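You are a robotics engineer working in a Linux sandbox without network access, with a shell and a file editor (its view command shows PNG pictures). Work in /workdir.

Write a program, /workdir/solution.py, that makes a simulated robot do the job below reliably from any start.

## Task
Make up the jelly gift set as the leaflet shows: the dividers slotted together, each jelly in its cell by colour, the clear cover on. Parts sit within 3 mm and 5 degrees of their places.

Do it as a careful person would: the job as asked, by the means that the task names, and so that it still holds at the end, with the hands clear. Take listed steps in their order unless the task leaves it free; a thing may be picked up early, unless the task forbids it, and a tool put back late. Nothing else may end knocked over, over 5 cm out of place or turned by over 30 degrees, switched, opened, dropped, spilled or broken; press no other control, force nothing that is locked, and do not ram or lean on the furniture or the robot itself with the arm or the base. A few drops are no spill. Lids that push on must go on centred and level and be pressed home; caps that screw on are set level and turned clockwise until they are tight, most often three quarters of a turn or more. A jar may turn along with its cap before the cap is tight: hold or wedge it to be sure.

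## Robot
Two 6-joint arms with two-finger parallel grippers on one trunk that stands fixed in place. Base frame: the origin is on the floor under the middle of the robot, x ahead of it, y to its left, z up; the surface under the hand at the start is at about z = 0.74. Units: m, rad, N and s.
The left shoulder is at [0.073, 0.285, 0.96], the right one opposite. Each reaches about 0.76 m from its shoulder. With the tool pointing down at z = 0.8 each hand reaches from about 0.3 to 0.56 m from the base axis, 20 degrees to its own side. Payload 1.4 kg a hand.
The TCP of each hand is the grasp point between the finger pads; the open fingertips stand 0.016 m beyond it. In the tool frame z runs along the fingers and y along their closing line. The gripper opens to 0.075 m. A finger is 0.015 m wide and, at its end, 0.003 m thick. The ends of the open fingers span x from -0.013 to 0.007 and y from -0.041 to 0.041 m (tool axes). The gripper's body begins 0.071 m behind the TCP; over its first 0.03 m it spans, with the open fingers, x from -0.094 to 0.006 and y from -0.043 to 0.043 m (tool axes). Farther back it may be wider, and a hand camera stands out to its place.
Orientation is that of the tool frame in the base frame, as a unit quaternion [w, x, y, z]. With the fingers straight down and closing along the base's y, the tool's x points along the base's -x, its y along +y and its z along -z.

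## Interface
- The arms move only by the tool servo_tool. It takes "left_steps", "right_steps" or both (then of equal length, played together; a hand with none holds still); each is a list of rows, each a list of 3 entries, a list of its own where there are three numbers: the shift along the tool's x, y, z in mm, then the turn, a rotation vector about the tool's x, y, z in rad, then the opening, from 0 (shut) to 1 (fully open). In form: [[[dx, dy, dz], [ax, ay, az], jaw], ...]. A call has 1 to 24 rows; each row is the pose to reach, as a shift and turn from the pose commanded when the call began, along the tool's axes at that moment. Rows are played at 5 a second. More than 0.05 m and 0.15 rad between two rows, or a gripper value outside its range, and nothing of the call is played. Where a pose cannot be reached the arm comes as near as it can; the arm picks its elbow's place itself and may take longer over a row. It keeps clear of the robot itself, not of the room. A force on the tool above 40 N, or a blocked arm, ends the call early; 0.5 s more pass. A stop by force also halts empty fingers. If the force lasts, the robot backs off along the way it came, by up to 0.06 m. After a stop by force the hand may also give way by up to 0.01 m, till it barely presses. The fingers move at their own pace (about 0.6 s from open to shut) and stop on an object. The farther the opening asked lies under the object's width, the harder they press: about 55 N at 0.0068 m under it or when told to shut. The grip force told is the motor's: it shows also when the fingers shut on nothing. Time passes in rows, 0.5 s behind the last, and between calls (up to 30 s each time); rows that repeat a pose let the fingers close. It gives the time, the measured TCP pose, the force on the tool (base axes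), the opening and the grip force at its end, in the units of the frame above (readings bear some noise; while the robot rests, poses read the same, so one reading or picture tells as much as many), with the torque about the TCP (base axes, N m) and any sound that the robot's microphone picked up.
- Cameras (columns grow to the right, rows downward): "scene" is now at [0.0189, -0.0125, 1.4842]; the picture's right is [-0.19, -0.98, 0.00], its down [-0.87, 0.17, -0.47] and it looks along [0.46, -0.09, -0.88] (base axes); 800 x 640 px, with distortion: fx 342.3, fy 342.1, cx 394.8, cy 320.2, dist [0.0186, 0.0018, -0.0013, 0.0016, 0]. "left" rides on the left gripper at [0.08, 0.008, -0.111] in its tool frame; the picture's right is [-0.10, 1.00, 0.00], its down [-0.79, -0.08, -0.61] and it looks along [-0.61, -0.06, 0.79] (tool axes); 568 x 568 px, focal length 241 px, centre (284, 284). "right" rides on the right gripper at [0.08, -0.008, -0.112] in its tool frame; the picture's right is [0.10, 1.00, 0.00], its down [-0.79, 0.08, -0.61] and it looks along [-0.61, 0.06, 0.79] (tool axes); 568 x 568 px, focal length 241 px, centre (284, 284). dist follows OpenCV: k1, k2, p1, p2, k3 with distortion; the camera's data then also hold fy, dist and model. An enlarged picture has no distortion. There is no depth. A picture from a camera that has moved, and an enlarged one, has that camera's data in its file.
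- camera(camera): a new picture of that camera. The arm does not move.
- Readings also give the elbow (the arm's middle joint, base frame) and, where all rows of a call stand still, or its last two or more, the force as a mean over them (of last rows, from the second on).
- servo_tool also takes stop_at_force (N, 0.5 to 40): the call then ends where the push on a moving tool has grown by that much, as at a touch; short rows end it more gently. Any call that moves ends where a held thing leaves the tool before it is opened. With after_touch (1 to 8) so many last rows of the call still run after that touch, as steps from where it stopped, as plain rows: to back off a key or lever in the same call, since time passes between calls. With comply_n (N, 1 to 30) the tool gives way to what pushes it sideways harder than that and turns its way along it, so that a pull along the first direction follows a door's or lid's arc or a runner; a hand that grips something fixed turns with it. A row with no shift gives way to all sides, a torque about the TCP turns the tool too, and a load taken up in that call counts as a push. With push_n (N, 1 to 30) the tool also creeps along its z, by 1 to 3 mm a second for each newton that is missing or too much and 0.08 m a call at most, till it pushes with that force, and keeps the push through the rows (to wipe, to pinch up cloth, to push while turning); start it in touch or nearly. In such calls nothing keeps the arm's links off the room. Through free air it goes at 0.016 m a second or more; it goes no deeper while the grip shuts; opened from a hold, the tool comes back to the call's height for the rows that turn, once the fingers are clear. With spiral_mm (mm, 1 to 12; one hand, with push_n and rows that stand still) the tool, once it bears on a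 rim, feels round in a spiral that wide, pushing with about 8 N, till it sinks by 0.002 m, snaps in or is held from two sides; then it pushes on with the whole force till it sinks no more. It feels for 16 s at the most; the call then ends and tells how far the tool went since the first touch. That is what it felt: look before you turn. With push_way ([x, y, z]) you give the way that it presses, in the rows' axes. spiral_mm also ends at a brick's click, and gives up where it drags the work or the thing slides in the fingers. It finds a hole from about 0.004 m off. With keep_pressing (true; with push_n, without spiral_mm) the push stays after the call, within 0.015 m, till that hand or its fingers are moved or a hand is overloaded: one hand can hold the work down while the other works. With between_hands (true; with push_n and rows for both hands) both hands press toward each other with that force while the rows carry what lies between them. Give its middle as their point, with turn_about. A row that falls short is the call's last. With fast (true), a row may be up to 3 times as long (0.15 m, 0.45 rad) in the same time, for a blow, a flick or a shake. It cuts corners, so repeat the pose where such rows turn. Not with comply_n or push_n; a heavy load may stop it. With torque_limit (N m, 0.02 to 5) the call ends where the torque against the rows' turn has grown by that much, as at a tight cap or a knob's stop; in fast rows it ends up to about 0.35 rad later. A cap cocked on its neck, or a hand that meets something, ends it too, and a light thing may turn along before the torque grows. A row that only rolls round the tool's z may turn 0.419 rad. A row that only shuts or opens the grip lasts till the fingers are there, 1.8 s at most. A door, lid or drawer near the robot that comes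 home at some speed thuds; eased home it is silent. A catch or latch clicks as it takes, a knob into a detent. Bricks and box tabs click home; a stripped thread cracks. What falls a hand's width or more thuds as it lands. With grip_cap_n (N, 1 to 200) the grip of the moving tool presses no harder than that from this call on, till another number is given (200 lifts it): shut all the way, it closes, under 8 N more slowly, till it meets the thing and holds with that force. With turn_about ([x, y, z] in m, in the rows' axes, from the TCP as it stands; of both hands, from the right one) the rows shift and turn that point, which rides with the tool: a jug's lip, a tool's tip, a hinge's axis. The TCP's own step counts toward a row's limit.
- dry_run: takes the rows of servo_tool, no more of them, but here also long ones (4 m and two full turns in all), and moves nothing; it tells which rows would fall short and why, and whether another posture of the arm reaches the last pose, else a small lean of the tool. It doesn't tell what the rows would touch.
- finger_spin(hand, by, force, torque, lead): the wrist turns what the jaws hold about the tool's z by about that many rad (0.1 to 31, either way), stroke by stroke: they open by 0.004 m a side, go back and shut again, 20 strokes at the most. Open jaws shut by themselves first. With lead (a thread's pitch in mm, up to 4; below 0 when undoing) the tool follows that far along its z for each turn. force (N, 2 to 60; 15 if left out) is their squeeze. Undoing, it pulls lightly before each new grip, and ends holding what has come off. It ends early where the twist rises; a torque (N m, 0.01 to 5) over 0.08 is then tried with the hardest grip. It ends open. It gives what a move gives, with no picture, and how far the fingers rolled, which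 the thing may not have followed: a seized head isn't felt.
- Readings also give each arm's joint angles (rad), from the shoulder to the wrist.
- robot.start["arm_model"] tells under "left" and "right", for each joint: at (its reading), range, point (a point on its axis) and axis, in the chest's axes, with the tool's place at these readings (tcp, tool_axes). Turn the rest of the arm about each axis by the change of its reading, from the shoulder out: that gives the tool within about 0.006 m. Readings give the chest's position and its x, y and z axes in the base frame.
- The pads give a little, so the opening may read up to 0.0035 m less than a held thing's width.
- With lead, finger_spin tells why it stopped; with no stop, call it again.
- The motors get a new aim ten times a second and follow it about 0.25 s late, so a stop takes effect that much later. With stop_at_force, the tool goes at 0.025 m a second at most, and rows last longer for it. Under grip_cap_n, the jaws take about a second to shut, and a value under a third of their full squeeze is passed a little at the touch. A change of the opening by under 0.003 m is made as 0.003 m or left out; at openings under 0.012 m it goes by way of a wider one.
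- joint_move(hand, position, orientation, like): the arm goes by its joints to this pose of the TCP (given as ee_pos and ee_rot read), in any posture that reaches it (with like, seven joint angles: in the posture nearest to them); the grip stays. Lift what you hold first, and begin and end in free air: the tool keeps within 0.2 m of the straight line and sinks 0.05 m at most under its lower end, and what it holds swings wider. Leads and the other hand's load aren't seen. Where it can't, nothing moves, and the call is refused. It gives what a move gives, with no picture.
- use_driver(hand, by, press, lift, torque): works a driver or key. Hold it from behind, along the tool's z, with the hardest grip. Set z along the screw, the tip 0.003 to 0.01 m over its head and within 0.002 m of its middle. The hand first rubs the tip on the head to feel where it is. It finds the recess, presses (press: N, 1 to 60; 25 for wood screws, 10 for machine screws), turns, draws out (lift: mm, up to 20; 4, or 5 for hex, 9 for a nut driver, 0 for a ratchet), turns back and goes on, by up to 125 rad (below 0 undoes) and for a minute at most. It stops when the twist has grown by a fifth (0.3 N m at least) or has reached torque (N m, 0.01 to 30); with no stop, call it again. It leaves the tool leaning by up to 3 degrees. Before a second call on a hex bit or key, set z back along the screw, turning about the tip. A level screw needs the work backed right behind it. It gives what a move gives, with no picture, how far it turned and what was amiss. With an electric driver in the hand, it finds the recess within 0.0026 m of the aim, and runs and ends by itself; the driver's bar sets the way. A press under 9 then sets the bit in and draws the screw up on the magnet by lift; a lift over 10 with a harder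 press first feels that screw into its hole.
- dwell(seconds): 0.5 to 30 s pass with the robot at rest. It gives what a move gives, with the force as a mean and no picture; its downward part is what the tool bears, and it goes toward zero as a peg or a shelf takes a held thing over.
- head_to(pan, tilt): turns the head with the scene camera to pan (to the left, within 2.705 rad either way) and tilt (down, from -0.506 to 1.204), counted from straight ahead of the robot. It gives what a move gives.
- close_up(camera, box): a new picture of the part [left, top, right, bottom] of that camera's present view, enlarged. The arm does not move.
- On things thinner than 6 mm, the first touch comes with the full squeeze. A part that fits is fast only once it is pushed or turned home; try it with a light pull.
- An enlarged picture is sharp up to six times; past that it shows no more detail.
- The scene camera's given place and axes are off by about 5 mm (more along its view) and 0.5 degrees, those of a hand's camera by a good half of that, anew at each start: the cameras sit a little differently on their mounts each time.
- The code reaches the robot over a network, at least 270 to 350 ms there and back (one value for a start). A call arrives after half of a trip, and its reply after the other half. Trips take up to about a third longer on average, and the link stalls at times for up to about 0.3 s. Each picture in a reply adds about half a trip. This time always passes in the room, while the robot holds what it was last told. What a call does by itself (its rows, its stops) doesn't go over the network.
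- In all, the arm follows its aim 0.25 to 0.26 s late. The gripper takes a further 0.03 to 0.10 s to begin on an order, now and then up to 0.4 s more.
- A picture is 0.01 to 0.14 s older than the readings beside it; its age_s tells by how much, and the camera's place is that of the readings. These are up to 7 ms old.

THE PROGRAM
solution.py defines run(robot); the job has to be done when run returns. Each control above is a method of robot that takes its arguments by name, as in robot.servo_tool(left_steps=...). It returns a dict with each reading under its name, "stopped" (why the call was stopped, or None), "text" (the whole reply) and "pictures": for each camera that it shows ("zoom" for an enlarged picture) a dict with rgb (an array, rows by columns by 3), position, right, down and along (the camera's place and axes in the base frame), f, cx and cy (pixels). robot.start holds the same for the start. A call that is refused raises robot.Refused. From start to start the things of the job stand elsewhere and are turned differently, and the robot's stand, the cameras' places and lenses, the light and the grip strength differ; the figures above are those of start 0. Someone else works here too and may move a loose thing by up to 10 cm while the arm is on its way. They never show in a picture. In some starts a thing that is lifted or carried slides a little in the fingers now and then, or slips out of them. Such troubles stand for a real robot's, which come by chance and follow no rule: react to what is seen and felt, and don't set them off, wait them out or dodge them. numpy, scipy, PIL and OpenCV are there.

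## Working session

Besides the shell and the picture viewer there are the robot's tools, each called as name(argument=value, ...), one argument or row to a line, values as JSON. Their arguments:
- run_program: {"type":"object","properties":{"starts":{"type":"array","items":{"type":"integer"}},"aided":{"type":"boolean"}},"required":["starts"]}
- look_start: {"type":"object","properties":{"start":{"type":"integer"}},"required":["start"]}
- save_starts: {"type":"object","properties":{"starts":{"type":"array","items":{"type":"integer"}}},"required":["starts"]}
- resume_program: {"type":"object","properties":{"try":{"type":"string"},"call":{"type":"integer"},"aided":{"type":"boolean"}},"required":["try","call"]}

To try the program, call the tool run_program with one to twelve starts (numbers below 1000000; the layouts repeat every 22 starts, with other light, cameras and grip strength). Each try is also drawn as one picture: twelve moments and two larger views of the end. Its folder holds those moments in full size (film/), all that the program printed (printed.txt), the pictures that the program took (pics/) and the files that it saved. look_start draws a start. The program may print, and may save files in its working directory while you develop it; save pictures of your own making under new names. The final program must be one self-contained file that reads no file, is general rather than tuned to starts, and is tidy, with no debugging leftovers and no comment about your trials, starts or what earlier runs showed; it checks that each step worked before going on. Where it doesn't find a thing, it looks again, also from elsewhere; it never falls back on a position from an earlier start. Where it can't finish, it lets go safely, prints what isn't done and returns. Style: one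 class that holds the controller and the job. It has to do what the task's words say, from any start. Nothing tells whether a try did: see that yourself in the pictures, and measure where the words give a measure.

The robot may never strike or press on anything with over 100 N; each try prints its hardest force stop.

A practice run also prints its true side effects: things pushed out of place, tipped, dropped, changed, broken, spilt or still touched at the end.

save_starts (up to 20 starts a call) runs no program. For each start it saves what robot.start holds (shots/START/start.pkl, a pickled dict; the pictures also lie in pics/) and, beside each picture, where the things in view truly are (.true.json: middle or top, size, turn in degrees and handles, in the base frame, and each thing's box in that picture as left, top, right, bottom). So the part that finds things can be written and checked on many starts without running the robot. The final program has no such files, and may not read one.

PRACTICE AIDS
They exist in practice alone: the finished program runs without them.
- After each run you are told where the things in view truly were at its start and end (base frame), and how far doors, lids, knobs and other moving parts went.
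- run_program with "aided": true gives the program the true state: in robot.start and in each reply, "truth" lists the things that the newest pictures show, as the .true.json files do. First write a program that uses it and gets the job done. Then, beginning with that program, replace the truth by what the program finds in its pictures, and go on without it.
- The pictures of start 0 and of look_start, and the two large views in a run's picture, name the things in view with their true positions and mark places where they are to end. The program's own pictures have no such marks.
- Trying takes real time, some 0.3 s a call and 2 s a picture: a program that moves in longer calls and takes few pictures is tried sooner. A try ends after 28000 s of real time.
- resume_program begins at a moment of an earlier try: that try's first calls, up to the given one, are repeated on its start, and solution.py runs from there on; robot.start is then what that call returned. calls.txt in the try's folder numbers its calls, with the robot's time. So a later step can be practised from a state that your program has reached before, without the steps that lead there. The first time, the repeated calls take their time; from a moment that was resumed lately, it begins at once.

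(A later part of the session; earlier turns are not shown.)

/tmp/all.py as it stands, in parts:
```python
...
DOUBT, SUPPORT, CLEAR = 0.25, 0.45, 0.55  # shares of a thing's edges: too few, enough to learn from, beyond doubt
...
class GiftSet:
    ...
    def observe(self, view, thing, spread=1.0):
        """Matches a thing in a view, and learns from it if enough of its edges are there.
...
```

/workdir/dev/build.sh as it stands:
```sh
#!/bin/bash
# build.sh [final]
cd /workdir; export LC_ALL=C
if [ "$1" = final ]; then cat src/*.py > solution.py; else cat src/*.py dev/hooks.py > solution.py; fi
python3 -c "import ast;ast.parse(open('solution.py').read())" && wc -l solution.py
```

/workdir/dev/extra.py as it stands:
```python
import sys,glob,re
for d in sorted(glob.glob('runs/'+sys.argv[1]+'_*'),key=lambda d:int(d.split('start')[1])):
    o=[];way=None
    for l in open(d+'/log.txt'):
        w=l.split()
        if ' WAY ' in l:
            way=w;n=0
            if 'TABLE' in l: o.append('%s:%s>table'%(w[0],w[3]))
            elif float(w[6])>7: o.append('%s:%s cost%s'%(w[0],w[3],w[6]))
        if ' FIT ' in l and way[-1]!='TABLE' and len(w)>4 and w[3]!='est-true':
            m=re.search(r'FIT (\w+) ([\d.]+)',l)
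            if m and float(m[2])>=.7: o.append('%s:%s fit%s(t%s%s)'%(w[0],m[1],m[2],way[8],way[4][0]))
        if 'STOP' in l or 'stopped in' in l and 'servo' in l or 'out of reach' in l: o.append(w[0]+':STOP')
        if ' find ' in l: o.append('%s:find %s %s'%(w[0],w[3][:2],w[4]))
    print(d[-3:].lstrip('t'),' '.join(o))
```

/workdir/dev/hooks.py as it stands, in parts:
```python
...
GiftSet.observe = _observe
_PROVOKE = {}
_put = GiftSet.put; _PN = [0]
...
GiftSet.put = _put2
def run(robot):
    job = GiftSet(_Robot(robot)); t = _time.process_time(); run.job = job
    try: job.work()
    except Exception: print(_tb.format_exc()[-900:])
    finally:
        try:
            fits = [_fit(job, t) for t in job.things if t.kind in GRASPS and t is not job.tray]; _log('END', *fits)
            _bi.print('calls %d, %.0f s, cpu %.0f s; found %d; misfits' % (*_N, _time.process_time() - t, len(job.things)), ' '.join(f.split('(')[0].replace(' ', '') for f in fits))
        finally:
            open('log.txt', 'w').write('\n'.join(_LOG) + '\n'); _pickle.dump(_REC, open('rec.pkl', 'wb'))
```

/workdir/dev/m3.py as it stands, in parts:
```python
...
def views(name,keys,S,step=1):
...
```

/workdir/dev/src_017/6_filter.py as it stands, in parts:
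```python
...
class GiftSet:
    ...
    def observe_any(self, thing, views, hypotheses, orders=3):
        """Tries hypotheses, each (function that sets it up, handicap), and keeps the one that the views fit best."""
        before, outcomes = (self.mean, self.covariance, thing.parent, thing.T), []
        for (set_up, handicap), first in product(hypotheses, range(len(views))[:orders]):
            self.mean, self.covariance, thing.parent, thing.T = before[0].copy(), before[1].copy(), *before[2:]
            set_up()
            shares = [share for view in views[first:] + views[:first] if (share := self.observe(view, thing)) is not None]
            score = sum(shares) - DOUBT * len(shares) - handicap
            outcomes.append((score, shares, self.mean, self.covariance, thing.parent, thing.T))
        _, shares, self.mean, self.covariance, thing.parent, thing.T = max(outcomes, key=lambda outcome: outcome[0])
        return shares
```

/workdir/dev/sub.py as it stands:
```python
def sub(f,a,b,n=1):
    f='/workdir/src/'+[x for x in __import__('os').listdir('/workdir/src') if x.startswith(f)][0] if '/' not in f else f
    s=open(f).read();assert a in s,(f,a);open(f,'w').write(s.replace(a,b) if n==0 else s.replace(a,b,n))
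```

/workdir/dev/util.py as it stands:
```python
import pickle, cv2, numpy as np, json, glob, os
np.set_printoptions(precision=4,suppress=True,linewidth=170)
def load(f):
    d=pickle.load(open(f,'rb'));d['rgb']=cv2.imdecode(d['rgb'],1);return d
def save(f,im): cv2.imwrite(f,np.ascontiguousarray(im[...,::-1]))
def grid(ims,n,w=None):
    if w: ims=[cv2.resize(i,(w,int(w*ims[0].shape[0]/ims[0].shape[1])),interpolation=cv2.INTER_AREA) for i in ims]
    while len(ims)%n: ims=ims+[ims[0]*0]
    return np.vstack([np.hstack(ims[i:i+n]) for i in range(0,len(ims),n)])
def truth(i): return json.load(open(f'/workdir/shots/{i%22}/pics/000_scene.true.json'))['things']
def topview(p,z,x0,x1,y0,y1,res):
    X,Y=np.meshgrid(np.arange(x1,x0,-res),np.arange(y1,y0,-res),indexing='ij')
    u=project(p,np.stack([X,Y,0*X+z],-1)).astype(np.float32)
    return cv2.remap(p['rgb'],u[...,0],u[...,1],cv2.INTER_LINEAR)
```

```bash
cd /workdir && cat dev/sub.py && python3 - <<'E'
exec(open('dev/sub.py').read())
sub('6','''        """Tries hypotheses, each (function that sets it up, handicap), and keeps the one that the views fit best."""''',
'''        """Tries hypotheses, each (function that sets it up, handicap), and keeps the one that the views fit best.

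        The view from the hand that holds the thing is too flat to judge by."""''')
sub('6','''            shares = [share for view in views[first:] + views[:first] if (share := self.observe(view, thing)) is not None]
            score = sum(shares) - DOUBT * len(shares) - handicap
            outcomes.append((score, shares, self.mean, self.covariance, thing.parent, thing.T))
''','''            score, shares = -handicap, []
            for view in views[first:] + views[:first]:
                if (share := self.observe(view, thing)) is not None:
                    shares.append(share)
                    score += 0 if view.arm and view.arm.held is thing else share - DOUBT
            outcomes.append((score, shares, self.mean, self.covariance, thing.parent, thing.T))
''')
E
dev/build.sh && python3 dev/fake.py 0 2>&1 | tail -5
```

```text
def sub(f,a,b,n=1):
    f='/workdir/src/'+[x for x in __import__('os').listdir('/workdir/src') if x.startswith(f)][0] if '/' not in f else f
    s=open(f).read();assert a in s,(f,a);open(f,'w').write(s.replace(a,b) if n==0 else s.replace(a,b,n))
1483 solution.py
[422] The gift set is made up.
calls 422, 453 s, cpu 21 s; found 21; misfits co0.00 sh0.00 sh0.00 sh0.00 lo0.00 lo0.00 or0.00 or0.00 pu0.00 pu0.00 gr0.00 gr0.00 pi0.00 pi0.00 ye0.00 ye0.00 re0.00 re0.00
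```

```bash
cd /workdir && python3 - <<'E'
s=open('dev/hooks.py').read();a=s.index('_PROVOKE = {}');b=s.index('def run(robot):');open('dev/hooks.py','w').write(s[:a]+s[b:])
E
grep -c PROVOKE dev/hooks.py; dev/build.sh && python3 dev/fake.py 0 2>&1 | tail -1 | cut -c1-60; cp -r src dev/src_018; df -h /workdir | tail -1
```

```text
0
1467 solution.py
calls 422, 453 s, cpu 21 s; found 21; misfits co0.00 sh0.00 
/dev/vda        252G  9.1G   73G  12% /
```

run_program(
  starts=[44,45,46,47,48,49,50,51,52,53,54,55],
  aided=true,
)

```text
start 44: the program ran to its end; ended at 866 s after 512 calls; force stops 0; side effects: none; picture: runs/018_start44/film.png
truly, at the start (base frame, m): wooden gift tray middle [0.501, -0.044, 0.757], turned -88.0 degrees; long divider middle [0.313, -0.007, 0.762], turned -106.0 degrees; long divider middle [0.348, -0.017, 0.762], turned -106.0 degrees; short divider middle [0.287, 0.224, 0.762], turned -93.0 degrees; short divider middle [0.323, 0.223, 0.762], turned -93.0 degrees; short divider middle [0.359, 0.221, 0.762], turned -93.0 degrees; orange jelly middle [0.293, -0.324, 0.762], turned -162.0 degrees; purple jelly middle [0.354, -0.224, 0.762], turned -70.0 degrees; green jelly middle [0.572, -0.208, 0.762], turned -87.0 degrees; pink jelly middle [0.337, -0.397, 0.762], turned -96.0 degrees; yellow jelly middle [0.642, -0.363, 0.762], turned -149.0 degrees; red jelly middle [0.65, -0.15, 0.762], turned -72.0 degrees; red jelly middle [0.454, -0.479, 0.762], turned -89.0 degrees; yellow jelly middle [0.482, -0.409, 0.762], turned -88.0 degrees; pink jelly middle [0.468, -0.26, 0.762], turned -85.0 degrees; green jelly middle [0.355, -0.467, 0.762], turned 99.0 degrees
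truly, at the end (base frame, m): wooden gift tray middle [0.509, -0.034, 0.757], turned -87.0 degrees; long divider middle [0.482, -0.035, 0.76], turned -87.0 degrees; long divider middle [0.536, -0.033, 0.76], turned -87.0 degrees; short divider middle [0.509, -0.034, 0.76], turned -177.0 degrees; short divider middle [0.507, 0.02, 0.76], turned 3.0 degrees; short divider middle [0.511, -0.088, 0.76], turned -178.0 degrees; orange jelly middle [0.459, -0.117, 0.768], turned 170.0 degrees; purple jelly middle [0.457, -0.063, 0.768], turned -105.0 degrees; green jelly middle [0.564, -0.058, 0.768], turned -47.0 degrees; pink jelly middle [0.451, 0.044, 0.768], turned -10.0 degrees; yellow jelly middle [0.512, -0.114, 0.768], turned -94.0 degrees; red jelly middle [0.51, -0.061, 0.768], turned -39.0 degrees; red jelly middle [0.507, -0.007, 0.768], turned -34.0 degrees; yellow jelly middle [0.506, 0.047, 0.768], turned -26.0 degrees; pink jelly middle [0.566, -0.113, 0.768], turned -46.0 degrees; green jelly middle [0.453, -0.011, 0.768], turned 124.0 degrees
[512] The gift set is made up.
calls 512, 865 s, cpu 162 s; found 21; misfits co0.12 sh0.06 sh0.08 sh0.07 lo0.14 lo0.10 or0.32 or0.37 pu0.65 pu0.36 gr0.39 gr0.28 pi0.16 pi0.27 ye0.29 ye0.40 re0.38 re0.21

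start 45: the program ran to its end; ended at 895 s after 511 calls; force stops 0; side effects: none; picture: runs/018_start45/film.png
truly, at the start (base frame, m): wooden gift tray middle [0.585, -0.025, 0.757], turned -86.0 degrees; long divider middle [0.362, -0.061, 0.762], turned -103.0 degrees; long divider middle [0.397, -0.068, 0.762], turned -103.0 degrees; short divider middle [0.345, 0.238, 0.762], turned -87.0 degrees; short divider middle [0.381, 0.24, 0.762], turned -87.0 degrees; short divider middle [0.417, 0.241, 0.762], turned -87.0 degrees; orange jelly middle [0.343, -0.314, 0.762], turned -106.0 degrees; purple jelly middle [0.401, -0.242, 0.762], turned -94.0 degrees; green jelly middle [0.605, -0.208, 0.762], turned -40.0 degrees; pink jelly middle [0.403, -0.393, 0.762], turned -84.0 degrees; yellow jelly middle [0.724, -0.37, 0.762], turned 83.0 degrees; red jelly middle [0.564, -0.304, 0.762], turned 120.0 degrees; red jelly middle [0.486, -0.468, 0.762], turned -80.0 degrees; yellow jelly middle [0.567, -0.394, 0.762], turned -102.0 degrees; pink jelly middle [0.467, -0.249, 0.762], turned -84.0 degrees; green jelly middle [0.411, -0.485, 0.762], turned -7.0 degrees
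truly, at the end (base frame, m): wooden gift tray middle [0.568, -0.025, 0.757], turned -80.0 degrees; long divider middle [0.595, -0.02, 0.76], turned -80.0 degrees; long divider middle [0.542, -0.03, 0.76], turned -80.0 degrees; short divider middle [0.559, 0.029, 0.76], turned 10.0 degrees; short divider middle [0.568, -0.025, 0.76], turned 10.0 degrees; short divider middle [0.578, -0.078, 0.76], turned -170.0 degrees; orange jelly middle [0.529, -0.114, 0.768], turned 24.0 degrees; purple jelly middle [0.615, 0.012, 0.768], turned -76.0 degrees; green jelly middle [0.626, -0.041, 0.768], turned 8.0 degrees; pink jelly middle [0.5, 0.044, 0.768], turned -73.0 degrees; yellow jelly middle [0.582, -0.104, 0.768], turned 145.0 degrees; red jelly middle [0.573, -0.052, 0.768], turned 176.0 degrees; red jelly middle [0.563, 0.002, 0.768], turned 21.0 degrees; yellow jelly middle [0.554, 0.055, 0.768], turned -39.0 degrees; pink jelly middle [0.635, -0.095, 0.768], turned 9.0 degrees; green jelly middle [0.511, -0.009, 0.768], turned 131.0 degrees
[511] The gift set is made up.
calls 511, 894 s, cpu 159 s; found 21; misfits co0.10 sh0.12 sh0.10 sh0.12 lo0.09 lo0.06 or0.19 or0.56 pu0.21 pu0.55 gr0.42 gr0.24 pi0.17 pi0.40 ye0.16 ye0.20 re0.18 re0.24

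start 46: the program ran to its end; ended at 907 s after 517 calls; force stops 0; side effects: none; picture: runs/018_start46/film.png
truly, at the start (base frame, m): wooden gift tray middle [0.542, -0.038, 0.757], turned -88.0 degrees; long divider middle [0.331, -0.014, 0.762], turned -93.0 degrees; long divider middle [0.367, -0.016, 0.762], turned -93.0 degrees; short divider middle [0.299, 0.263, 0.762], turned -102.0 degrees; short divider middle [0.334, 0.256, 0.762], turned -102.0 degrees; short divider middle [0.369, 0.249, 0.762], turned -102.0 degrees; orange jelly middle [0.287, -0.198, 0.762], turned -94.0 degrees; purple jelly middle [0.365, -0.225, 0.762], turned -69.0 degrees; green jelly middle [0.628, -0.215, 0.762], turned -60.0 degrees; pink jelly middle [0.379, -0.314, 0.762], turned -104.0 degrees; yellow jelly middle [0.628, -0.384, 0.762], turned 144.0 degrees; red jelly middle [0.632, -0.299, 0.762], turned -49.0 degrees; red jelly middle [0.452, -0.496, 0.762], turned 16.0 degrees; yellow jelly middle [0.53, -0.357, 0.762], turned 11.0 degrees; pink jelly middle [0.488, -0.208, 0.762], turned -63.0 degrees; green jelly middle [0.351, -0.474, 0.762], turned -67.0 degrees
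truly, at the end (base frame, m): wooden gift tray middle [0.517, -0.031, 0.757], turned -90.0 degrees; long divider middle [0.49, -0.031, 0.76], turned -90.0 degrees; long divider middle [0.544, -0.031, 0.76], turned -90.0 degrees; short divider middle [0.517, 0.023, 0.76], turned -180.0 degrees; short divider middle [0.517, -0.085, 0.76], turned -180.0 degrees; short divider middle [0.517, -0.031, 0.76], turned -179.0 degrees; orange jelly middle [0.57, 0.051, 0.768], turned -56.0 degrees; purple jelly middle [0.463, -0.059, 0.768], turned -90.0 degrees; green jelly middle [0.464, -0.005, 0.768], turned -21.0 degrees; pink jelly middle [0.462, 0.049, 0.768], turned 2.0 degrees; yellow jelly middle [0.518, -0.113, 0.768], turned -162.0 degrees; red jelly middle [0.518, -0.057, 0.768], turned -3.0 degrees; red jelly middle [0.517, -0.003, 0.768], turned 85.0 degrees; yellow jelly middle [0.516, 0.051, 0.768], turned 57.0 degrees; pink jelly middle [0.572, -0.111, 0.768], turned -32.0 degrees; green jelly middle [0.57, -0.057, 0.768], turned -51.0 degrees
[517] The gift set is made up.
calls 517, 906 s, cpu 163 s; found 21; misfits co0.41 sh0.10 sh0.17 sh0.12 lo0.10 lo0.11 or0.36 or0.42 pu0.34 pu0.31 gr0.52 gr0.37 pi0.52 pi0.20 ye0.28 ye0.30 re0.18 re0.40

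start 47: the program ran to its end; ended at 949 s after 511 calls; force stops 0; side effects: none; picture: runs/018_start47/film.png
truly, at the start (base frame, m): wooden gift tray middle [0.537, 0.004, 0.757], turned -90.0 degrees; long divider middle [0.371, -0.047, 0.762], turned -86.0 degrees; long divider middle [0.407, -0.045, 0.762], turned -86.0 degrees; short divider middle [0.356, 0.231, 0.762], turned -95.0 degrees; short divider middle [0.392, 0.228, 0.762], turned -95.0 degrees; short divider middle [0.428, 0.224, 0.762], turned -95.0 degrees; orange jelly middle [0.37, -0.27, 0.762], turned -56.0 degrees; purple jelly middle [0.41, -0.195, 0.762], turned -90.0 degrees; green jelly middle [0.588, -0.182, 0.762], turned 4.0 degrees; pink jelly middle [0.401, -0.351, 0.762], turned 117.0 degrees; yellow jelly middle [0.559, -0.387, 0.762], turned -93.0 degrees; red jelly middle [0.652, -0.255, 0.762], turned -44.0 degrees; red jelly middle [0.474, -0.459, 0.762], turned 174.0 degrees; yellow jelly middle [0.479, -0.341, 0.762], turned -113.0 degrees; pink jelly middle [0.498, -0.183, 0.762], turned -8.0 degrees; green jelly middle [0.382, -0.44, 0.762], turned -65.0 degrees
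truly, at the end (base frame, m): wooden gift tray middle [0.513, 0.02, 0.757], turned -90.0 degrees; long divider middle [0.54, 0.02, 0.76], turned -90.0 degrees; long divider middle [0.487, 0.02, 0.76], turned -90.0 degrees; short divider middle [0.513, 0.074, 0.76], turned 0.0 degrees; short divider middle [0.513, 0.02, 0.76], turned 0.0 degrees; short divider middle [0.513, -0.034, 0.76], turned 0.0 degrees; orange jelly middle [0.567, 0.101, 0.768], turned -26.0 degrees; purple jelly middle [0.567, 0.047, 0.768], turned -83.0 degrees; green jelly middle [0.46, 0.046, 0.768], turned 34.0 degrees; pink jelly middle [0.459, 0.101, 0.768], turned 109.0 degrees; yellow jelly middle [0.514, 0.1, 0.768], turned -40.0 degrees; red jelly middle [0.514, -0.007, 0.768], turned -7.0 degrees; red jelly middle [0.513, 0.047, 0.768], turned 150.0 degrees; yellow jelly middle [0.513, -0.061, 0.768], turned -60.0 degrees; pink jelly middle [0.567, -0.061, 0.768], turned 22.0 degrees; green jelly middle [0.567, -0.007, 0.768], turned -58.0 degrees
[511] The gift set is made up.
calls 511, 948 s, cpu 160 s; found 21; misfits co0.10 sh0.10 sh0.11 sh0.10 lo0.09 lo0.11 or0.49 or0.35 pu0.38 pu0.37 gr0.10 gr0.52 pi0.14 pi0.32 ye0.17 ye0.42 re0.18 re0.21

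start 48: the program ran to its end; ended at 1300 s after 747 calls; force stops 18, the hardest at 40 N; side effects: none; picture: runs/018_start48/film.png
truly, at the start (base frame, m): wooden gift tray middle [0.555, -0.066, 0.757], turned -94.0 degrees; long divider middle [0.375, -0.059, 0.762], turned -90.0 degrees; long divider middle [0.411, -0.059, 0.762], turned -90.0 degrees; short divider middle [0.351, 0.293, 0.762], turned -109.0 degrees; short divider middle [0.385, 0.281, 0.762], turned -109.0 degrees; short divider middle [0.419, 0.269, 0.762], turned -109.0 degrees; orange jelly middle [0.406, -0.318, 0.762], turned 105.0 degrees; purple jelly middle [0.4, -0.234, 0.762], turned -106.0 degrees; green jelly middle [0.572, -0.242, 0.762], turned -92.0 degrees; pink jelly middle [0.377, -0.402, 0.762], turned 108.0 degrees; yellow jelly middle [0.562, -0.492, 0.762], turned 145.0 degrees; red jelly middle [0.626, -0.36, 0.762], turned 99.0 degrees; red jelly middle [0.478, -0.504, 0.762], turned 49.0 degrees; yellow jelly middle [0.486, -0.411, 0.762], turned -92.0 degrees; pink jelly middle [0.482, -0.24, 0.762], turned -32.0 degrees; green jelly middle [0.394, -0.512, 0.762], turned 101.0 degrees
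truly, at the end (base frame, m): wooden gift tray middle [0.519, -0.035, 0.757], turned -92.0 degrees; long divider middle [0.546, -0.036, 0.76], turned -92.0 degrees; long divider middle [0.493, -0.034, 0.76], turned -92.0 degrees; short divider middle [0.522, 0.018, 0.76], turned 178.0 degrees; short divider middle [0.52, -0.035, 0.76], turned 178.0 degrees; short divider middle [0.517, -0.089, 0.76], turned 178.0 degrees; orange jelly middle [0.577, 0.043, 0.768], turned -147.0 degrees; purple jelly middle [0.464, -0.061, 0.768], turned -50.0 degrees; green jelly middle [0.466, -0.007, 0.768], turned -148.0 degrees; pink jelly middle [0.468, 0.048, 0.768], turned 112.0 degrees; yellow jelly middle [0.515, -0.117, 0.768], turned -151.0 degrees; red jelly middle [0.521, -0.009, 0.768], turned 99.0 degrees; red jelly middle [0.518, -0.062, 0.768], turned -38.0 degrees; yellow jelly middle [0.523, 0.046, 0.768], turned -14.0 degrees; pink jelly middle [0.569, -0.118, 0.768], turned 9.0 degrees; green jelly middle [0.573, -0.064, 0.768], turned 127.0 degrees
[393] the right arm was stopped on its way: stopped in row 3 (right hand): the force on the tool passed its limit at 40 N (the readings are from after the stop); the commanded pose is now the measured one
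[395] the right arm was stopped on its way: stopped in row 3 (right hand): the force on the tool passed its limit at 40 N (the readings are from after the stop); the commanded pose is now the measured one
[397] the right arm was stopped on its way: stopped in row 3 (right hand): the force on the tool passed its limit at 40 N (the readings are from after the stop); the commanded pose is now the measured one
[399] the right arm was stopped on its way: stopped in row 3 (right hand): the force on the tool passed its limit at 40 N (the readings are from after the stop); the commanded pose is now the measured one
[410] the right hand was stopped: stopped in row 1 (right hand): the force on the tool passed its limit at 40 N (the readings are from after the stop); the commanded pose is now the measured one
[412] the right arm was stopped on its way: stopped in row 3 (right hand): the force on the tool passed its limit at 40 N (the readings are from after the stop); the commanded pose is now the measured one
[414] the right arm was stopped on its way: stopped in row 4 (right hand): the force on the tool passed its limit at 40 N (the readings are from after the stop); the commanded pose is now the measured one
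[416] the right arm was stopped on its way: stopped in row 3 (right hand): the force on the tool passed its limit at 40 N (the readings are from after the stop); the commanded pose is now the measured one
[418] the right arm was stopped on its way: stopped in row 4 (right hand): the force on the tool passed its limit at 40 N (the readings are from after the stop); the commanded pose is now the measured one
[747] The gift set is made up.
calls 747, 1299 s, cpu 238 s; found 21; misfits co0.33 sh0.16 sh0.12 sh0.06 lo0.07 lo0.08 or0.43 or0.17 pu0.47 pu0.51 gr0.07 gr0.41 pi0.43 pi0.34 ye0.12 ye0.35 re0.33 re0.42

start 49: the program ran to its end; ended at 907 s after 495 calls; force stops 0; side effects: none; picture: runs/018_start49/film.png
truly, at the start (base frame, m): wooden gift tray middle [0.535, -0.097, 0.757], turned -175.0 degrees; long divider middle [0.288, -0.128, 0.762], turned -92.0 degrees; long divider middle [0.324, -0.129, 0.762], turned -92.0 degrees; short divider middle [0.306, 0.128, 0.762], turned -109.0 degrees; short divider middle [0.34, 0.116, 0.762], turned -109.0 degrees; short divider middle [0.374, 0.105, 0.762], turned -109.0 degrees; orange jelly middle [0.401, -0.365, 0.762], turned -89.0 degrees; purple jelly middle [0.368, -0.298, 0.762], turned -108.0 degrees; green jelly middle [0.601, -0.256, 0.762], turned -166.0 degrees; pink jelly middle [0.298, -0.375, 0.762], turned -103.0 degrees; yellow jelly middle [0.668, -0.459, 0.762], turned -51.0 degrees; red jelly middle [0.57, -0.431, 0.762], turned -71.0 degrees; red jelly middle [0.33, -0.451, 0.762], turned -81.0 degrees; yellow jelly middle [0.455, -0.453, 0.762], turned -79.0 degrees; pink jelly middle [0.477, -0.258, 0.762], turned -93.0 degrees; green jelly middle [0.351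, -0.542, 0.762], turned -118.0 degrees
truly, at the end (base frame, m): wooden gift tray middle [0.507, -0.105, 0.757], turned 178.0 degrees; long divider middle [0.506, -0.132, 0.76], turned 178.0 degrees; long divider middle [0.508, -0.078, 0.76], turned 178.0 degrees; short divider middle [0.561, -0.106, 0.76], turned -91.0 degrees; short divider middle [0.507, -0.105, 0.76], turned -91.0 degrees; short divider middle [0.453, -0.104, 0.76], turned -92.0 degrees; orange jelly middle [0.427, -0.049, 0.768], turned 172.0 degrees; purple jelly middle [0.483, -0.05, 0.768], turned 108.0 degrees; green jelly middle [0.478, -0.158, 0.768], turned -130.0 degrees; pink jelly middle [0.425, -0.156, 0.768], turned -126.0 degrees; yellow jelly middle [0.426, -0.103, 0.768], turned 8.0 degrees; red jelly middle [0.479, -0.104, 0.768], turned -21.0 degrees; red jelly middle [0.533, -0.107, 0.768], turned -76.0 degrees; yellow jelly middle [0.587, -0.108, 0.768], turned -43.0 degrees; pink jelly middle [0.59, -0.054, 0.768], turned -102.0 degrees; green jelly middle [0.535, -0.051, 0.768], turned -89.0 degrees
[495] The gift set is made up.
calls 495, 906 s, cpu 157 s; found 21; misfits co0.20 sh0.07 sh0.10 sh0.14 lo0.13 lo0.09 or0.24 or0.13 pu0.29 pu0.31 gr0.22 gr0.14 pi0.39 pi0.34 ye0.46 ye0.19 re0.57 re0.19

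start 50: the program ran to its end; ended at 942 s after 530 calls; force stops 0; side effects: none; picture: runs/018_start50/film.png
truly, at the start (base frame, m): wooden gift tray middle [0.541, -0.028, 0.757], turned 169.0 degrees; long divider middle [0.29, -0.037, 0.762], turned -79.0 degrees; long divider middle [0.325, -0.03, 0.762], turned -79.0 degrees; short divider middle [0.299, 0.234, 0.762], turned -94.0 degrees; short divider middle [0.335, 0.231, 0.762], turned -94.0 degrees; short divider middle [0.37, 0.228, 0.762], turned -94.0 degrees; orange jelly middle [0.296, -0.31, 0.762], turned -92.0 degrees; purple jelly middle [0.339, -0.193, 0.762], turned -47.0 degrees; green jelly middle [0.645, -0.26, 0.762], turned -88.0 degrees; pink jelly middle [0.299, -0.412, 0.762], turned -106.0 degrees; yellow jelly middle [0.554, -0.437, 0.762], turned -127.0 degrees; red jelly middle [0.524, -0.198, 0.762], turned 87.0 degrees; red jelly middle [0.448, -0.471, 0.762], turned -52.0 degrees; yellow jelly middle [0.372, -0.373, 0.762], turned -63.0 degrees; pink jelly middle [0.519, -0.313, 0.762], turned -157.0 degrees; green jelly middle [0.33, -0.492, 0.762], turned -90.0 degrees
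truly, at the end (base frame, m): wooden gift tray middle [0.546, -0.028, 0.757], turned 169.0 degrees; long divider middle [0.541, -0.054, 0.76], turned 169.0 degrees; long divider middle [0.551, -0.001, 0.76], turned -11.0 degrees; short divider middle [0.599, -0.037, 0.76], turned -100.0 degrees; short divider middle [0.546, -0.027, 0.76], turned -101.0 degrees; short divider middle [0.493, -0.018, 0.76], turned -101.0 degrees; orange jelly middle [0.477, 0.039, 0.768], turned 24.0 degrees; purple jelly middle [0.562, -0.086, 0.768], turned -103.0 degrees; green jelly middle [0.509, -0.076, 0.768], turned -54.0 degrees; pink jelly middle [0.456, -0.065, 0.768], turned 40.0 degrees; yellow jelly middle [0.624, -0.044, 0.768], turned -78.0 degrees; red jelly middle [0.519, -0.023, 0.768], turned 106.0 degrees; red jelly middle [0.572, -0.033, 0.768], turned -25.0 degrees; yellow jelly middle [0.466, -0.013, 0.768], turned -81.0 degrees; pink jelly middle [0.636, 0.01, 0.768], turned -93.0 degrees; green jelly middle [0.582, 0.02, 0.768], turned -86.0 degrees
[381] the orange doesn't come up: stopped in row 6 (right hand): the held thing left the tool; the commanded pose is now the measured one
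[530] Not done: yellow
calls 530, 940 s, cpu 166 s; found 21; misfits co0.23 sh0.15 sh0.15 sh0.16 lo0.08 lo0.11 or0.57 or0.22 pu0.20 pu0.25 gr0.41 gr0.15 pi0.27 pi0.27 ye0.21 ye0.72 re0.20 re0.25

start 51: the program ran to its end; ended at 734 s after 382 calls; force stops 0; side effects: none; picture: runs/018_start51/film.png
truly, at the start (base frame, m): wooden gift tray middle [0.518, -0.04, 0.757], turned -95.0 degrees; long divider middle [0.338, -0.04, 0.762], turned -80.0 degrees; long divider middle [0.373, -0.034, 0.762], turned -80.0 degrees; short divider middle [0.291, 0.232, 0.762], turned -88.0 degrees; short divider middle [0.327, 0.233, 0.762], turned -88.0 degrees; short divider middle [0.363, 0.235, 0.762], turned -88.0 degrees; orange jelly middle [0.298, -0.288, 0.762], turned -112.0 degrees; purple jelly middle [0.339, -0.195, 0.762], turned -100.0 degrees; green jelly middle [0.576, -0.248, 0.762], turned -35.0 degrees; pink jelly middle [0.302, -0.393, 0.762], turned -59.0 degrees; yellow jelly middle [0.511, -0.421, 0.762], turned -67.0 degrees; red jelly middle [0.59, -0.389, 0.762], turned 89.0 degrees; red jelly middle [0.436, -0.502, 0.762], turned -79.0 degrees; yellow jelly middle [0.435, -0.412, 0.762], turned -84.0 degrees; pink jelly middle [0.469, -0.233, 0.762], turned 149.0 degrees; green jelly middle [0.348, -0.464, 0.762], turned -80.0 degrees
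truly, at the end (base frame, m): wooden gift tray middle [0.523, -0.037, 0.757], turned -95.0 degrees; long divider middle [0.55, -0.039, 0.76], turned -95.0 degrees; long divider middle [0.496, -0.035, 0.76], turned -95.0 degrees; short divider middle [0.523, -0.037, 0.76], turned 175.0 degrees; short divider middle [0.527, 0.017, 0.76], turned -5.0 degrees; short divider middle [0.518, -0.091, 0.76], turned 175.0 degrees; orange jelly middle [0.583, 0.041, 0.768], turned -95.0 degrees; purple jelly middle [0.339, -0.195, 0.762], turned -100.0 degrees; green jelly middle [0.574, -0.069, 0.768], turned -4.0 degrees; pink jelly middle [0.302, -0.393, 0.762], turned -59.0 degrees; yellow jelly middle [0.53, 0.043, 0.768], turned 18.0 degrees; red jelly middle [0.562, -0.27, 0.761], turned 101.0 degrees; red jelly middle [0.525, -0.011, 0.768], turned 13.0 degrees; yellow jelly middle [0.435, -0.412, 0.762], turned -84.0 degrees; pink jelly middle [0.569, -0.122, 0.768], turned 143.0 degrees; green jelly middle [0.348, -0.464, 0.762], turned -80.0 degrees
[222] the purple is not where it should be
[346] the right arm was stopped on its way: stopped in row 5 (right hand): the held thing left the tool; the commanded pose is now the measured one
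[354] there is no way to place the red
[356] there is no way to place the red
[358] there is no way to place the red
[360] there is no way to place the red
[362] there is no way to place the red
[364] there is no way to place the red
[366] there is no way to place the red
[368] there is no way to place the red
[370] there is no way to place the red
[372] there is no way to place the red
[374] there is no way to place the red
[376] there is no way to place the red
[378] there is no way to place the red
[380] there is no way to place the red
[382] Not done: red, yellow, pink, green, purple, orange, cover
calls 382, 648 s, cpu 174 s; found 21; misfits co99.18 sh0.35 sh0.09 sh0.09 lo0.14 lo0.07 or0.52 or140.01 pu62.25 pu0.52 gr152.02 gr0.39 pi126.96 pi0.47 ye101.95 ye0.36 re0.45 re69.83

start 52: the program ran to its end; ended at 924 s after 512 calls; force stops 0; side effects: none; picture: runs/018_start52/film.png
truly, at the start (base frame, m): wooden gift tray middle [0.509, -0.125, 0.757], turned -3.0 degrees; long divider middle [0.295, -0.104, 0.762], turned -100.0 degrees; long divider middle [0.331, -0.11, 0.762], turned -100.0 degrees; short divider middle [0.291, 0.151, 0.762], turned -94.0 degrees; short divider middle [0.327, 0.148, 0.762], turned -94.0 degrees; short divider middle [0.363, 0.146, 0.762], turned -94.0 degrees; orange jelly middle [0.315, -0.365, 0.762], turned -31.0 degrees; purple jelly middle [0.334, -0.262, 0.762], turned -106.0 degrees; green jelly middle [0.5, -0.275, 0.762], turned -168.0 degrees; pink jelly middle [0.355, -0.482, 0.762], turned -64.0 degrees; yellow jelly middle [0.525, -0.472, 0.762], turned 130.0 degrees; red jelly middle [0.601, -0.325, 0.762], turned -61.0 degrees; red jelly middle [0.454, -0.519, 0.762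], turned -179.0 degrees; yellow jelly middle [0.514, -0.387, 0.762], turned -82.0 degrees; pink jelly middle [0.406, -0.282, 0.762], turned -164.0 degrees; green jelly middle [0.332, -0.554, 0.762], turned 82.0 degrees
truly, at the end (base frame, m): wooden gift tray middle [0.509, -0.125, 0.757], turned -3.0 degrees; long divider middle [0.508, -0.152, 0.76], turned 177.0 degrees; long divider middle [0.51, -0.098, 0.76], turned 177.0 degrees; short divider middle [0.563, -0.127, 0.76], turned -93.0 degrees; short divider middle [0.509, -0.125, 0.76], turned -93.0 degrees; short divider middle [0.455, -0.122, 0.76], turned -93.0 degrees; orange jelly middle [0.431, -0.067, 0.768], turned -72.0 degrees; purple jelly middle [0.484, -0.069, 0.768], turned 168.0 degrees; green jelly middle [0.538, -0.072, 0.768], turned -141.0 degrees; pink jelly middle [0.593, -0.074, 0.768], turned 76.0 degrees; yellow jelly middle [0.427, -0.121, 0.768], turned -166.0 degrees; red jelly middle [0.481, -0.123, 0.768], turned -19.0 degrees; red jelly middle [0.535, -0.127, 0.768], turned -107.0 degrees; yellow jelly middle [0.589, -0.129, 0.768], turned -32.0 degrees; pink jelly middle [0.426, -0.176, 0.768], turned 141.0 degrees; green jelly middle [0.48, -0.178, 0.768], turned 169.0 degrees
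[439] the pink is not where it should be
[512] The gift set is made up.
calls 512, 923 s, cpu 162 s; found 21; misfits co0.26 sh0.12 sh0.13 sh0.11 lo0.06 lo0.04 or0.17 or0.49 pu0.15 pu0.20 gr0.13 gr0.23 pi0.20 pi0.35 ye0.36 ye0.29 re0.43 re0.30

start 53: the program ran to its end; ended at 989 s after 560 calls; force stops 0; side effects: none; picture: runs/018_start53/film.png
truly, at the start (base frame, m): wooden gift tray middle [0.565, -0.095, 0.757], turned -82.0 degrees; long divider middle [0.376, -0.012, 0.762], turned -79.0 degrees; long divider middle [0.411, -0.005, 0.762], turned -79.0 degrees; short divider middle [0.361, 0.219, 0.762], turned -73.0 degrees; short divider middle [0.395, 0.23, 0.762], turned -73.0 degrees; short divider middle [0.429, 0.24, 0.762], turned -73.0 degrees; orange jelly middle [0.423, -0.383, 0.762], turned -96.0 degrees; purple jelly middle [0.401, -0.23, 0.762], turned -94.0 degrees; green jelly middle [0.642, -0.327, 0.762], turned -6.0 degrees; pink jelly middle [0.341, -0.415, 0.762], turned -76.0 degrees; yellow jelly middle [0.704, -0.507, 0.762], turned -125.0 degrees; red jelly middle [0.633, -0.412, 0.762], turned 88.0 degrees; red jelly middle [0.488, -0.532, 0.762], turned 22.0 degrees; yellow jelly middle [0.629, -0.477, 0.762], turned -93.0 degrees; pink jelly middle [0.476, -0.29, 0.762], turned -76.0 degrees; green jelly middle [0.401, -0.499, 0.762], turned -110.0 degrees
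truly, at the end (base frame, m): wooden gift tray middle [0.546, -0.071, 0.757], turned -98.0 degrees; long divider middle [0.572, -0.074, 0.76], turned -98.0 degrees; long divider middle [0.519, -0.067, 0.76], turned -98.0 degrees; short divider middle [0.538, -0.124, 0.76], turned 172.0 degrees; short divider middle [0.545, -0.07, 0.76], turned -8.0 degrees; short divider middle [0.553, -0.017, 0.76], turned -8.0 degrees; orange jelly middle [0.61, 0.002, 0.768], turned -104.0 degrees; purple jelly middle [0.489, -0.089, 0.768], turned -162.0 degrees; green jelly middle [0.495, -0.037, 0.768], turned 26.0 degrees; pink jelly middle [0.504, 0.016, 0.768], turned 50.0 degrees; yellow jelly middle [0.534, -0.15, 0.768], turned -73.0 degrees; red jelly middle [0.542, -0.097, 0.768], turned 133.0 degrees; red jelly middle [0.549, -0.044, 0.768], turned 111.0 degrees; yellow jelly middle [0.558, 0.011, 0.768], turned -56.0 degrees; pink jelly middle [0.588, -0.159, 0.768], turned -54.0 degrees; green jelly middle [0.594, -0.106, 0.768], turned -95.0 degrees
[304] the right arm was stopped on its way: stopped in row 6 (right hand): the held thing left the tool; the commanded pose is now the measured one
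[316] the red is not where it should be
[560] The gift set is made up.
calls 560, 988 s, cpu 181 s; found 21; misfits co0.12 sh0.07 sh0.21 sh0.11 lo0.10 lo0.06 or0.25 or0.17 pu0.22 pu0.58 gr0.57 gr0.42 pi0.42 pi0.18 ye0.32 ye0.20 re0.35 re0.16

start 54: the program ran to its end; ended at 1024 s after 577 calls; force stops 0; side effects: none; picture: runs/018_start54/film.png
truly, at the start (base frame, m): wooden gift tray middle [0.509, -0.066, 0.757], turned -90.0 degrees; long divider middle [0.3, -0.058, 0.762], turned -88.0 degrees; long divider middle [0.336, -0.057, 0.762], turned -88.0 degrees; short divider middle [0.315, 0.152, 0.762], turned -90.0 degrees; short divider middle [0.351, 0.152, 0.762], turned -90.0 degrees; short divider middle [0.387, 0.153, 0.762], turned -90.0 degrees; orange jelly middle [0.309, -0.308, 0.762], turned -87.0 degrees; purple jelly middle [0.336, -0.209, 0.762], turned -84.0 degrees; green jelly middle [0.517, -0.228, 0.762], turned 177.0 degrees; pink jelly middle [0.346, -0.411, 0.762], turned -156.0 degrees; yellow jelly middle [0.668, -0.374, 0.762], turned 65.0 degrees; red jelly middle [0.65, -0.299, 0.762], turned 24.0 degrees; red jelly middle [0.377, -0.301, 0.762], turned -2.0 degrees; yellow jelly middle [0.542, -0.387, 0.762], turned -89.0 degrees; pink jelly middle [0.441, -0.237, 0.762], turned -85.0 degrees; green jelly middle [0.426, -0.466, 0.762], turned -110.0 degrees
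truly, at the end (base frame, m): wooden gift tray middle [0.516, -0.063, 0.757], turned -91.0 degrees; long divider middle [0.489, -0.063, 0.76], turned -90.0 degrees; long divider middle [0.543, -0.063, 0.76], turned -91.0 degrees; short divider middle [0.517, -0.01, 0.76], turned 180.0 degrees; short divider middle [0.516, -0.063, 0.76], turned 180.0 degrees; short divider middle [0.516, -0.117, 0.76], turned 179.0 degrees; orange jelly middle [0.571, 0.016, 0.768], turned 33.0 degrees; purple jelly middle [0.462, -0.091, 0.768], turned -128.0 degrees; green jelly middle [0.569, -0.09, 0.768], turned -138.0 degrees; pink jelly middle [0.462, 0.018, 0.768], turned 84.0 degrees; yellow jelly middle [0.515, -0.144, 0.768], turned 118.0 degrees; red jelly middle [0.516, -0.091, 0.768], turned 69.0 degrees; red jelly middle [0.517, -0.037, 0.768], turned 110.0 degrees; yellow jelly middle [0.517, 0.017, 0.768], turned -43.0 degrees; pink jelly middle [0.569, -0.145, 0.768], turned -25.0 degrees; green jelly middle [0.463, -0.037, 0.768], turned -42.0 degrees
[192] the orange is not where it should be
[577] The gift set is made up.
calls 577, 1022 s, cpu 181 s; found 21; misfits co0.18 sh0.10 sh0.06 sh0.10 lo0.04 lo0.09 or0.36 or0.17 pu0.49 pu0.31 gr0.51 gr0.38 pi0.17 pi0.15 ye0.22 ye0.19 re0.19 re0.21

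start 55: the program ran to its end; ended at 846 s after 481 calls; force stops 0; side effects: none; picture: runs/018_start55/film.png
truly, at the start (base frame, m): wooden gift tray middle [0.536, -0.053, 0.757], turned -18.0 degrees; long divider middle [0.304, -0.025, 0.762], turned -96.0 degrees; long divider middle [0.34, -0.029, 0.762], turned -96.0 degrees; short divider middle [0.283, 0.21, 0.762], turned -92.0 degrees; short divider middle [0.319, 0.209, 0.762], turned -92.0 degrees; short divider middle [0.355, 0.208, 0.762], turned -92.0 degrees; orange jelly middle [0.324, -0.318, 0.762], turned -82.0 degrees; purple jelly middle [0.322, -0.226, 0.762], turned -113.0 degrees; green jelly middle [0.608, -0.276, 0.762], turned 122.0 degrees; pink jelly middle [0.318, -0.424, 0.762], turned -94.0 degrees; yellow jelly middle [0.684, -0.313, 0.762], turned 1.0 degrees; red jelly middle [0.532, -0.312, 0.762], turned -69.0 degrees; red jelly middle [0.457, -0.481, 0.762], turned -126.0 degrees; yellow jelly middle [0.456, -0.397, 0.762], turned -92.0 degrees; pink jelly middle [0.453, -0.239, 0.762], turned 0.0 degrees; green jelly middle [0.387, -0.419, 0.762], turned 92.0 degrees
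truly, at the end (base frame, m): wooden gift tray middle [0.537, -0.049, 0.757], turned -18.0 degrees; long divider middle [0.529, -0.075, 0.76], turned 162.0 degrees; long divider middle [0.545, -0.024, 0.76], turned -18.0 degrees; short divider middle [0.589, -0.066, 0.76], turned -108.0 degrees; short divider middle [0.537, -0.049, 0.76], turned -108.0 degrees; short divider middle [0.486, -0.032, 0.76], turned -108.0 degrees; orange jelly middle [0.597, -0.125, 0.768], turned 20.0 degrees; purple jelly middle [0.547, -0.109, 0.768], turned -177.0 degrees; green jelly middle [0.58, -0.007, 0.768], turned 149.0 degrees; pink jelly middle [0.443, -0.075, 0.768], turned 31.0 degrees; yellow jelly middle [0.46, -0.025, 0.768], turned 28.0 degrees; red jelly middle [0.511, -0.041, 0.768], turned -34.0 degrees; red jelly middle [0.562, -0.058, 0.768], turned -85.0 degrees; yellow jelly middle [0.613, -0.075, 0.768], turned 2.0 degrees; pink jelly middle [0.629, -0.023, 0.768], turned 72.0 degrees; green jelly middle [0.494, -0.092, 0.768], turned 97.0 degrees
[304] the red is not where it should be
[481] The gift set is made up.
calls 481, 845 s, cpu 151 s; found 21; misfits co0.26 sh0.16 sh0.15 sh0.13 lo0.02 lo0.03 or0.20 or0.51 pu0.24 pu0.29 gr0.46 gr0.14 pi0.31 pi0.39 ye0.30 ye0.31 re0.15 re0.16
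```

```bash
cd /workdir && python3 dev/check.py 018; python3 dev/extra.py 018 | cut -c1-330; W=170 dev/L 018_start48 376 425
```

```text
018_start44 15 jellies max 1.5 1.5 med 0.9 dividers 0.8 tilt 0 | ways 18
018_start45 15 jellies max 1.8 1.6 med 0.6 dividers 0.9 tilt 0 | ways 19
018_start46 15 jellies max 1.4 1.4 med 1.4 dividers 0.0 tilt 0 | ways 19
018_start47 15 jellies max 1.4 1.4 med 0.0 dividers 1.0 tilt 0 | ways 20
018_start48 15 jellies max 1.6 1.6 med 1.1 dividers 1.5 tilt 0 | ways 29
018_start49 15 jellies max 1.4 1.3 med 1.0 dividers 0.9 tilt 0 | ways 19
018_start50 15 jellies max 1.6 1.5 med 0.6 dividers 1.3 tilt 0 | ways 19
018_start51 13 jellies max 455.7 305.3 med 94.4 dividers 0.7 tilt 82 | ways 13
018_start52 15 jellies max 1.5 1.3 med 1.1 dividers 0.8 tilt 0 | ways 19
018_start53 15 jellies max 1.9 1.9 med 1.0 dividers 1.4 tilt 0 | ways 22
018_start54 15 jellies max 2.0 2.0 med 1.1 dividers 1.0 tilt 0 | ways 21
018_start55 15 jellies max 1.8 1.4 med 1.0 dividers 0.8 tilt 0 | ways 19
44 
45 33:tray>table
46 33:tray>table
47 34:tray>table 321:re fit0.71(t25r)
48 33:tray>table 393:STOP 394:STOP 395:STOP 396:STOP 397:STOP 398:STOP 399:STOP 400:STOP 410:STOP 411:STOP 412:STOP 413:STOP 414:STOP 415:STOP 416:STOP 417:STOP 418:STOP 419:STOP 423:purple>table 461:red>table 485:red>table
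49 31:tray>table
50 381:STOP 389:find or 1
51 230:find pu 1 346:STOP 354:find re 1 354:find re 76
52 446:find pi 1
53 31:tray>table 296:ye fit0.70(t35r) 304:STOP 312:find re 1 323:find re 1
54 199:find or 1 223:or fit0.74(t35r) 276:pu fit0.95(t30r)
55 311:find re 1
378 see slr tr74/62/69 ye*83/82/94
378 miss (0.3 2.3) h2.0 ih (1.0 -0.0 2.2)(0.3 0.0 -0.1) et (0.2 -3.1 0.2) tilt 0.2/0
378 miss (0.3 2.3) h2.0 ih (1.0 -0.0 2.2)(0.3 0.0 -0.1) et (0.2 -3.1 0.2) tilt 0.2/0
378 miss (0.3 2.3) h2.0 ih (1.0 -0.0 2.2)(0.3 0.0 -0.1) et (0.2 -3.1 0.2) tilt 0.2/0
378 miss (0.3 2.3) h2.0 ih (1.0 -0.0 2.2)(0.3 0.0 -0.1) et (0.2 -3.1 0.2) tilt 0.2/0
378 miss (0.3 2.3) h2.0 ih (1.0 -0.0 2.2)(0.3 0.0 -0.1) et (0.2 -3.1 0.2) tilt 0.2/0
379 servo r 3 (0.7 -0.2 1.3) F(-1 0 -0) w43.5 
382 see slr tr75/60/67 ye*86/95/85
382 miss (1.3 0.4) h0.0 ih (0.9 -0.0 2.3)(0.3 -0.0 -0.1) et (0.6 -2.2 0.2) tilt 0.2/1
382 miss (1.3 0.4) h0.0 ih (0.9 -0.0 2.3)(0.3 -0.0 -0.1) et (0.6 -2.2 0.2) tilt 0.2/1
383 servo r 1 (0.0 0.0 0.0) F(1 -0 1) w50.4 
384 servo r 8 (-17.1 0.5 -37.6) F(-0 0 -1) w50.4 
385 see r tr73 ye'93
385 FIT ye 0.36(0.7 -0.8 0.2)0.4 et (0.5 -2.3 0.2) tilt 0.4/0
385 WAY purple right cost 3.2 tilt 25 from (569 -34 793) to (574 -30 746) 
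386 servo r 13 (-103.8 40.6 47.5) F(-8 -4 -0) w55.4 
387 see r tr29 pu'86 gr'18 pi'9 re'20 re'9
388 servo r 14 (16.2 0.3 35.4) F(4 1 0) w55.4 
389 see r tr65 pu'95 ye'0
389 miss (1.3 1.7)
390 servo r 1 (0.0 -0.0 -0.0) F(-6 -2 0) w43.5 
391 see r tr75 pu*94 ye'11
392 servo r 6 (-28.5 0.2 -46.4) F(-6 -3 -1) w43.5 
393 servo r 3 (0.3 -0.2 0.7) F(-0 -1 2) w43.5 STOP3 the force on the tool pas
393 PRINT the right arm was stopped on its way: STOP3 the force on the tool pas
394 servo r 8 (-11.4 2.4 -38.6) F(7 4 -2) w43.5 STOP3 the force on the tool pas
395 servo r 24 (478.8 -261.0 -322.4) F(6 2 0) w43.5 STOP3 the force on the tool pas
395 PRINT the right arm was stopped on its way: STOP3 the force on the tool pas
396 servo r 8 (-9.1 2.5 -38.7) F(1 0 -2) w43.5 STOP3 the force on the tool pas
397 servo r 24 (488.6 -264.0 -262.3) F(1 -1 -4) w43.7 STOP3 the force on the tool pas
397 PRINT the right arm was stopped on its way: STOP3 the force on the tool pas
398 servo r 8 (-5.0 3.1 -39.4) F(4 2 -1) w43.7 STOP4 the force on the tool pas
399 servo r 24 (488.3 -267.6 -219.4) F(6 4 -1) w43.5 STOP3 the force on the tool pas
399 PRINT the right arm was stopped on its way: STOP3 the force on the tool pas
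400 servo r 8 (-2.8 3.5 -39.5) F(7 2 1) w43.5 STOP5 the force on the tool pas
401 servo r 22 (486.0 -270.7 -185.6) F(1 -2 -2) w43.5 
403 SURVEY missing []
403 WAY purple right cost 5.3 tilt 11 from (301 -582 878) to (570 -30 746) 
404 servo r 3 (-0.7 -0.3 1.4) F(1 -1 -1) w43.5 
405 servo r 24 (261.0 584.7 -24.1) F(-3 -1 -2) w43.5 
406 servo r 1 (-0.1 -0.1 -0.2) F(-6 -2 -2) w43.5 
409 see slr tr82/53/3 pu*57/72/15
410 servo r 15 (58.6 6.2 28.4) F(-3 -2 -4) w43.5 STOP1 the force on the tool pas
410 PRINT the right hand was stopped: STOP1 the force on the tool pas
411 servo r 8 (-8.0 2.4 -39.3) F(4 1 -4) w43.5 STOP3 the force on the tool pas
412 servo r 24 (491.9 -266.0 -262.2) F(6 4 -1) w43.5 STOP3 the force on the tool pas
412 PRINT the right arm was stopped on its way: STOP3 the force on the tool pas
413 servo r 8 (-5.9 2.9 -39.3) F(2 1 0) w43.0 STOP3 the force on the tool pas
414 servo r 24 (487.3 -271.0 -215.0) F(-5 -3 -3) w43.0 STOP4 the force on the tool pas
414 PRINT the right arm was stopped on its way: STOP4 the force on the tool pas
415 servo r 8 (-0.3 4.1 -39.5) F(7 4 -2) w43.0 STOP3 the force on the tool pas
416 servo r 24 (466.0 -278.0 -168.8) F(6 3 -0) w43.0 STOP3 the force on the tool pas
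416 PRINT the right arm was stopped on its way: STOP3 the force on the tool pas
417 servo r 8 (-0.5 4.0 -39.4) F(6 3 -1) w43.0 STOP3 the force on the tool pas
418 servo r 24 (466.8 -278.7 -171.0) F(6 4 -1) w43.0 STOP4 the force on the tool pas
418 PRINT the right arm was stopped on its way: STOP4 the force on the tool pas
419 servo r 8 (0.0 4.1 -39.5) F(2 1 -2) w43.0 STOP3 the force on the tool pas
420 servo r 24 (461.4 -280.1 -167.4) F(1 -0 0) w43.0 
421 servo r 1 (-1.5 0.1 -1.8) F(-3 2 -1) w43.0 
423 SURVEY missing []
423 WAY purple right cost 3.0 tilt 12 from (301 -580 877) to (420 -460 740) TABLE
424 servo r 3 (0.1 0.2 1.8) F(-0 0 -1) w43.0 
425 servo r 9 (22.4 179.5 41.3) F(-3 2 -0) w43.0 
```

```bash
cd /workdir && W=170 dev/L 018_start51 335 358;  W=170 dev/L 018_start50 505 531 'see|find|SURVEY|FIT'; (python3 dev/replay.py runs/018_start48 >/dev/null 2>&1 &  python3 dev/replay.py runs/018_start51 >/dev/null 2>&1 &) 
```

```text
335 servo r 8 (-18.6 -1.2 -38.1) F(0 0 -1) w50.6 
336 see r tr82 re'88
336 FIT re 0.40(1.2 -0.1 0.2)0.4 et (0.2 0.5 0.2) tilt 0.4/0
336 WAY red right cost 1.3 tilt 25 from (579 -396 787) to (518 -70 746) 
337 servo r 13 (164.0 -348.1 -74.5) F(2 -0 0) w55.6 
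338 see r re91
339 servo r 13 (18.2 1.0 36.1) F(-1 0 1) w55.6 
340 see r re85
340 miss (1.5 3.1)
341 servo r 7 (2.1 -0.9 1.4) F(-2 1 0) w55.6 
342 see r re83
342 miss (1.0 0.7)
343 servo r 1 (0.0 0.0 0.0) F(1 0 -1) w43.5 
344 see r re*76
345 servo r 7 (-28.6 -0.3 -55.2) F(0 0 -1) w43.5 
346 servo r 12 (108.1 315.6 -59.2) F(-7 0 1) w19.7 STOP5 the held thing left the t
346 PRINT the right arm was stopped on its way: STOP5 the held thing left the t
347 servo r 1 (0.0 0.0 -0.0) F(-3 -1 -1) w31.7 
348 servo r 8 (-18.2 -0.0 -36.4) F(1 0 -1) w31.7 
349 servo r 20 (276.0 -186.4 -302.3) F(-0 -1 1) w31.7 
354 find red 1 [21, 10, 7] (525 -257 762) et (-15.1 -36.3 1.1) tilt 0.0/82
354 find red 76 [78, 83, 86] (554 -276 761) et (1.3 -5.5 0.3) tilt 81.9/82
354 SURVEY missing []
354 PRINT there is no way to place the red
356 SURVEY missing []
356 PRINT there is no way to place the red
358 SURVEY missing []
358 PRINT there is no way to place the red
507 see srl tr80/57/84 co*79/83/76
511 see srl tr78/55/83 co*82/70/78
515 see srl tr80/51/84 co*69/77/81
519 see srl tr76/53/82 co*77/80/73
523 see srl tr78/60/78 co*77/87/77 ye'16
526 see l tr70 co'83 re'43
526 FIT co 0.26(0.4 0.6 0.1)0.2 
530 SURVEY missing []
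```

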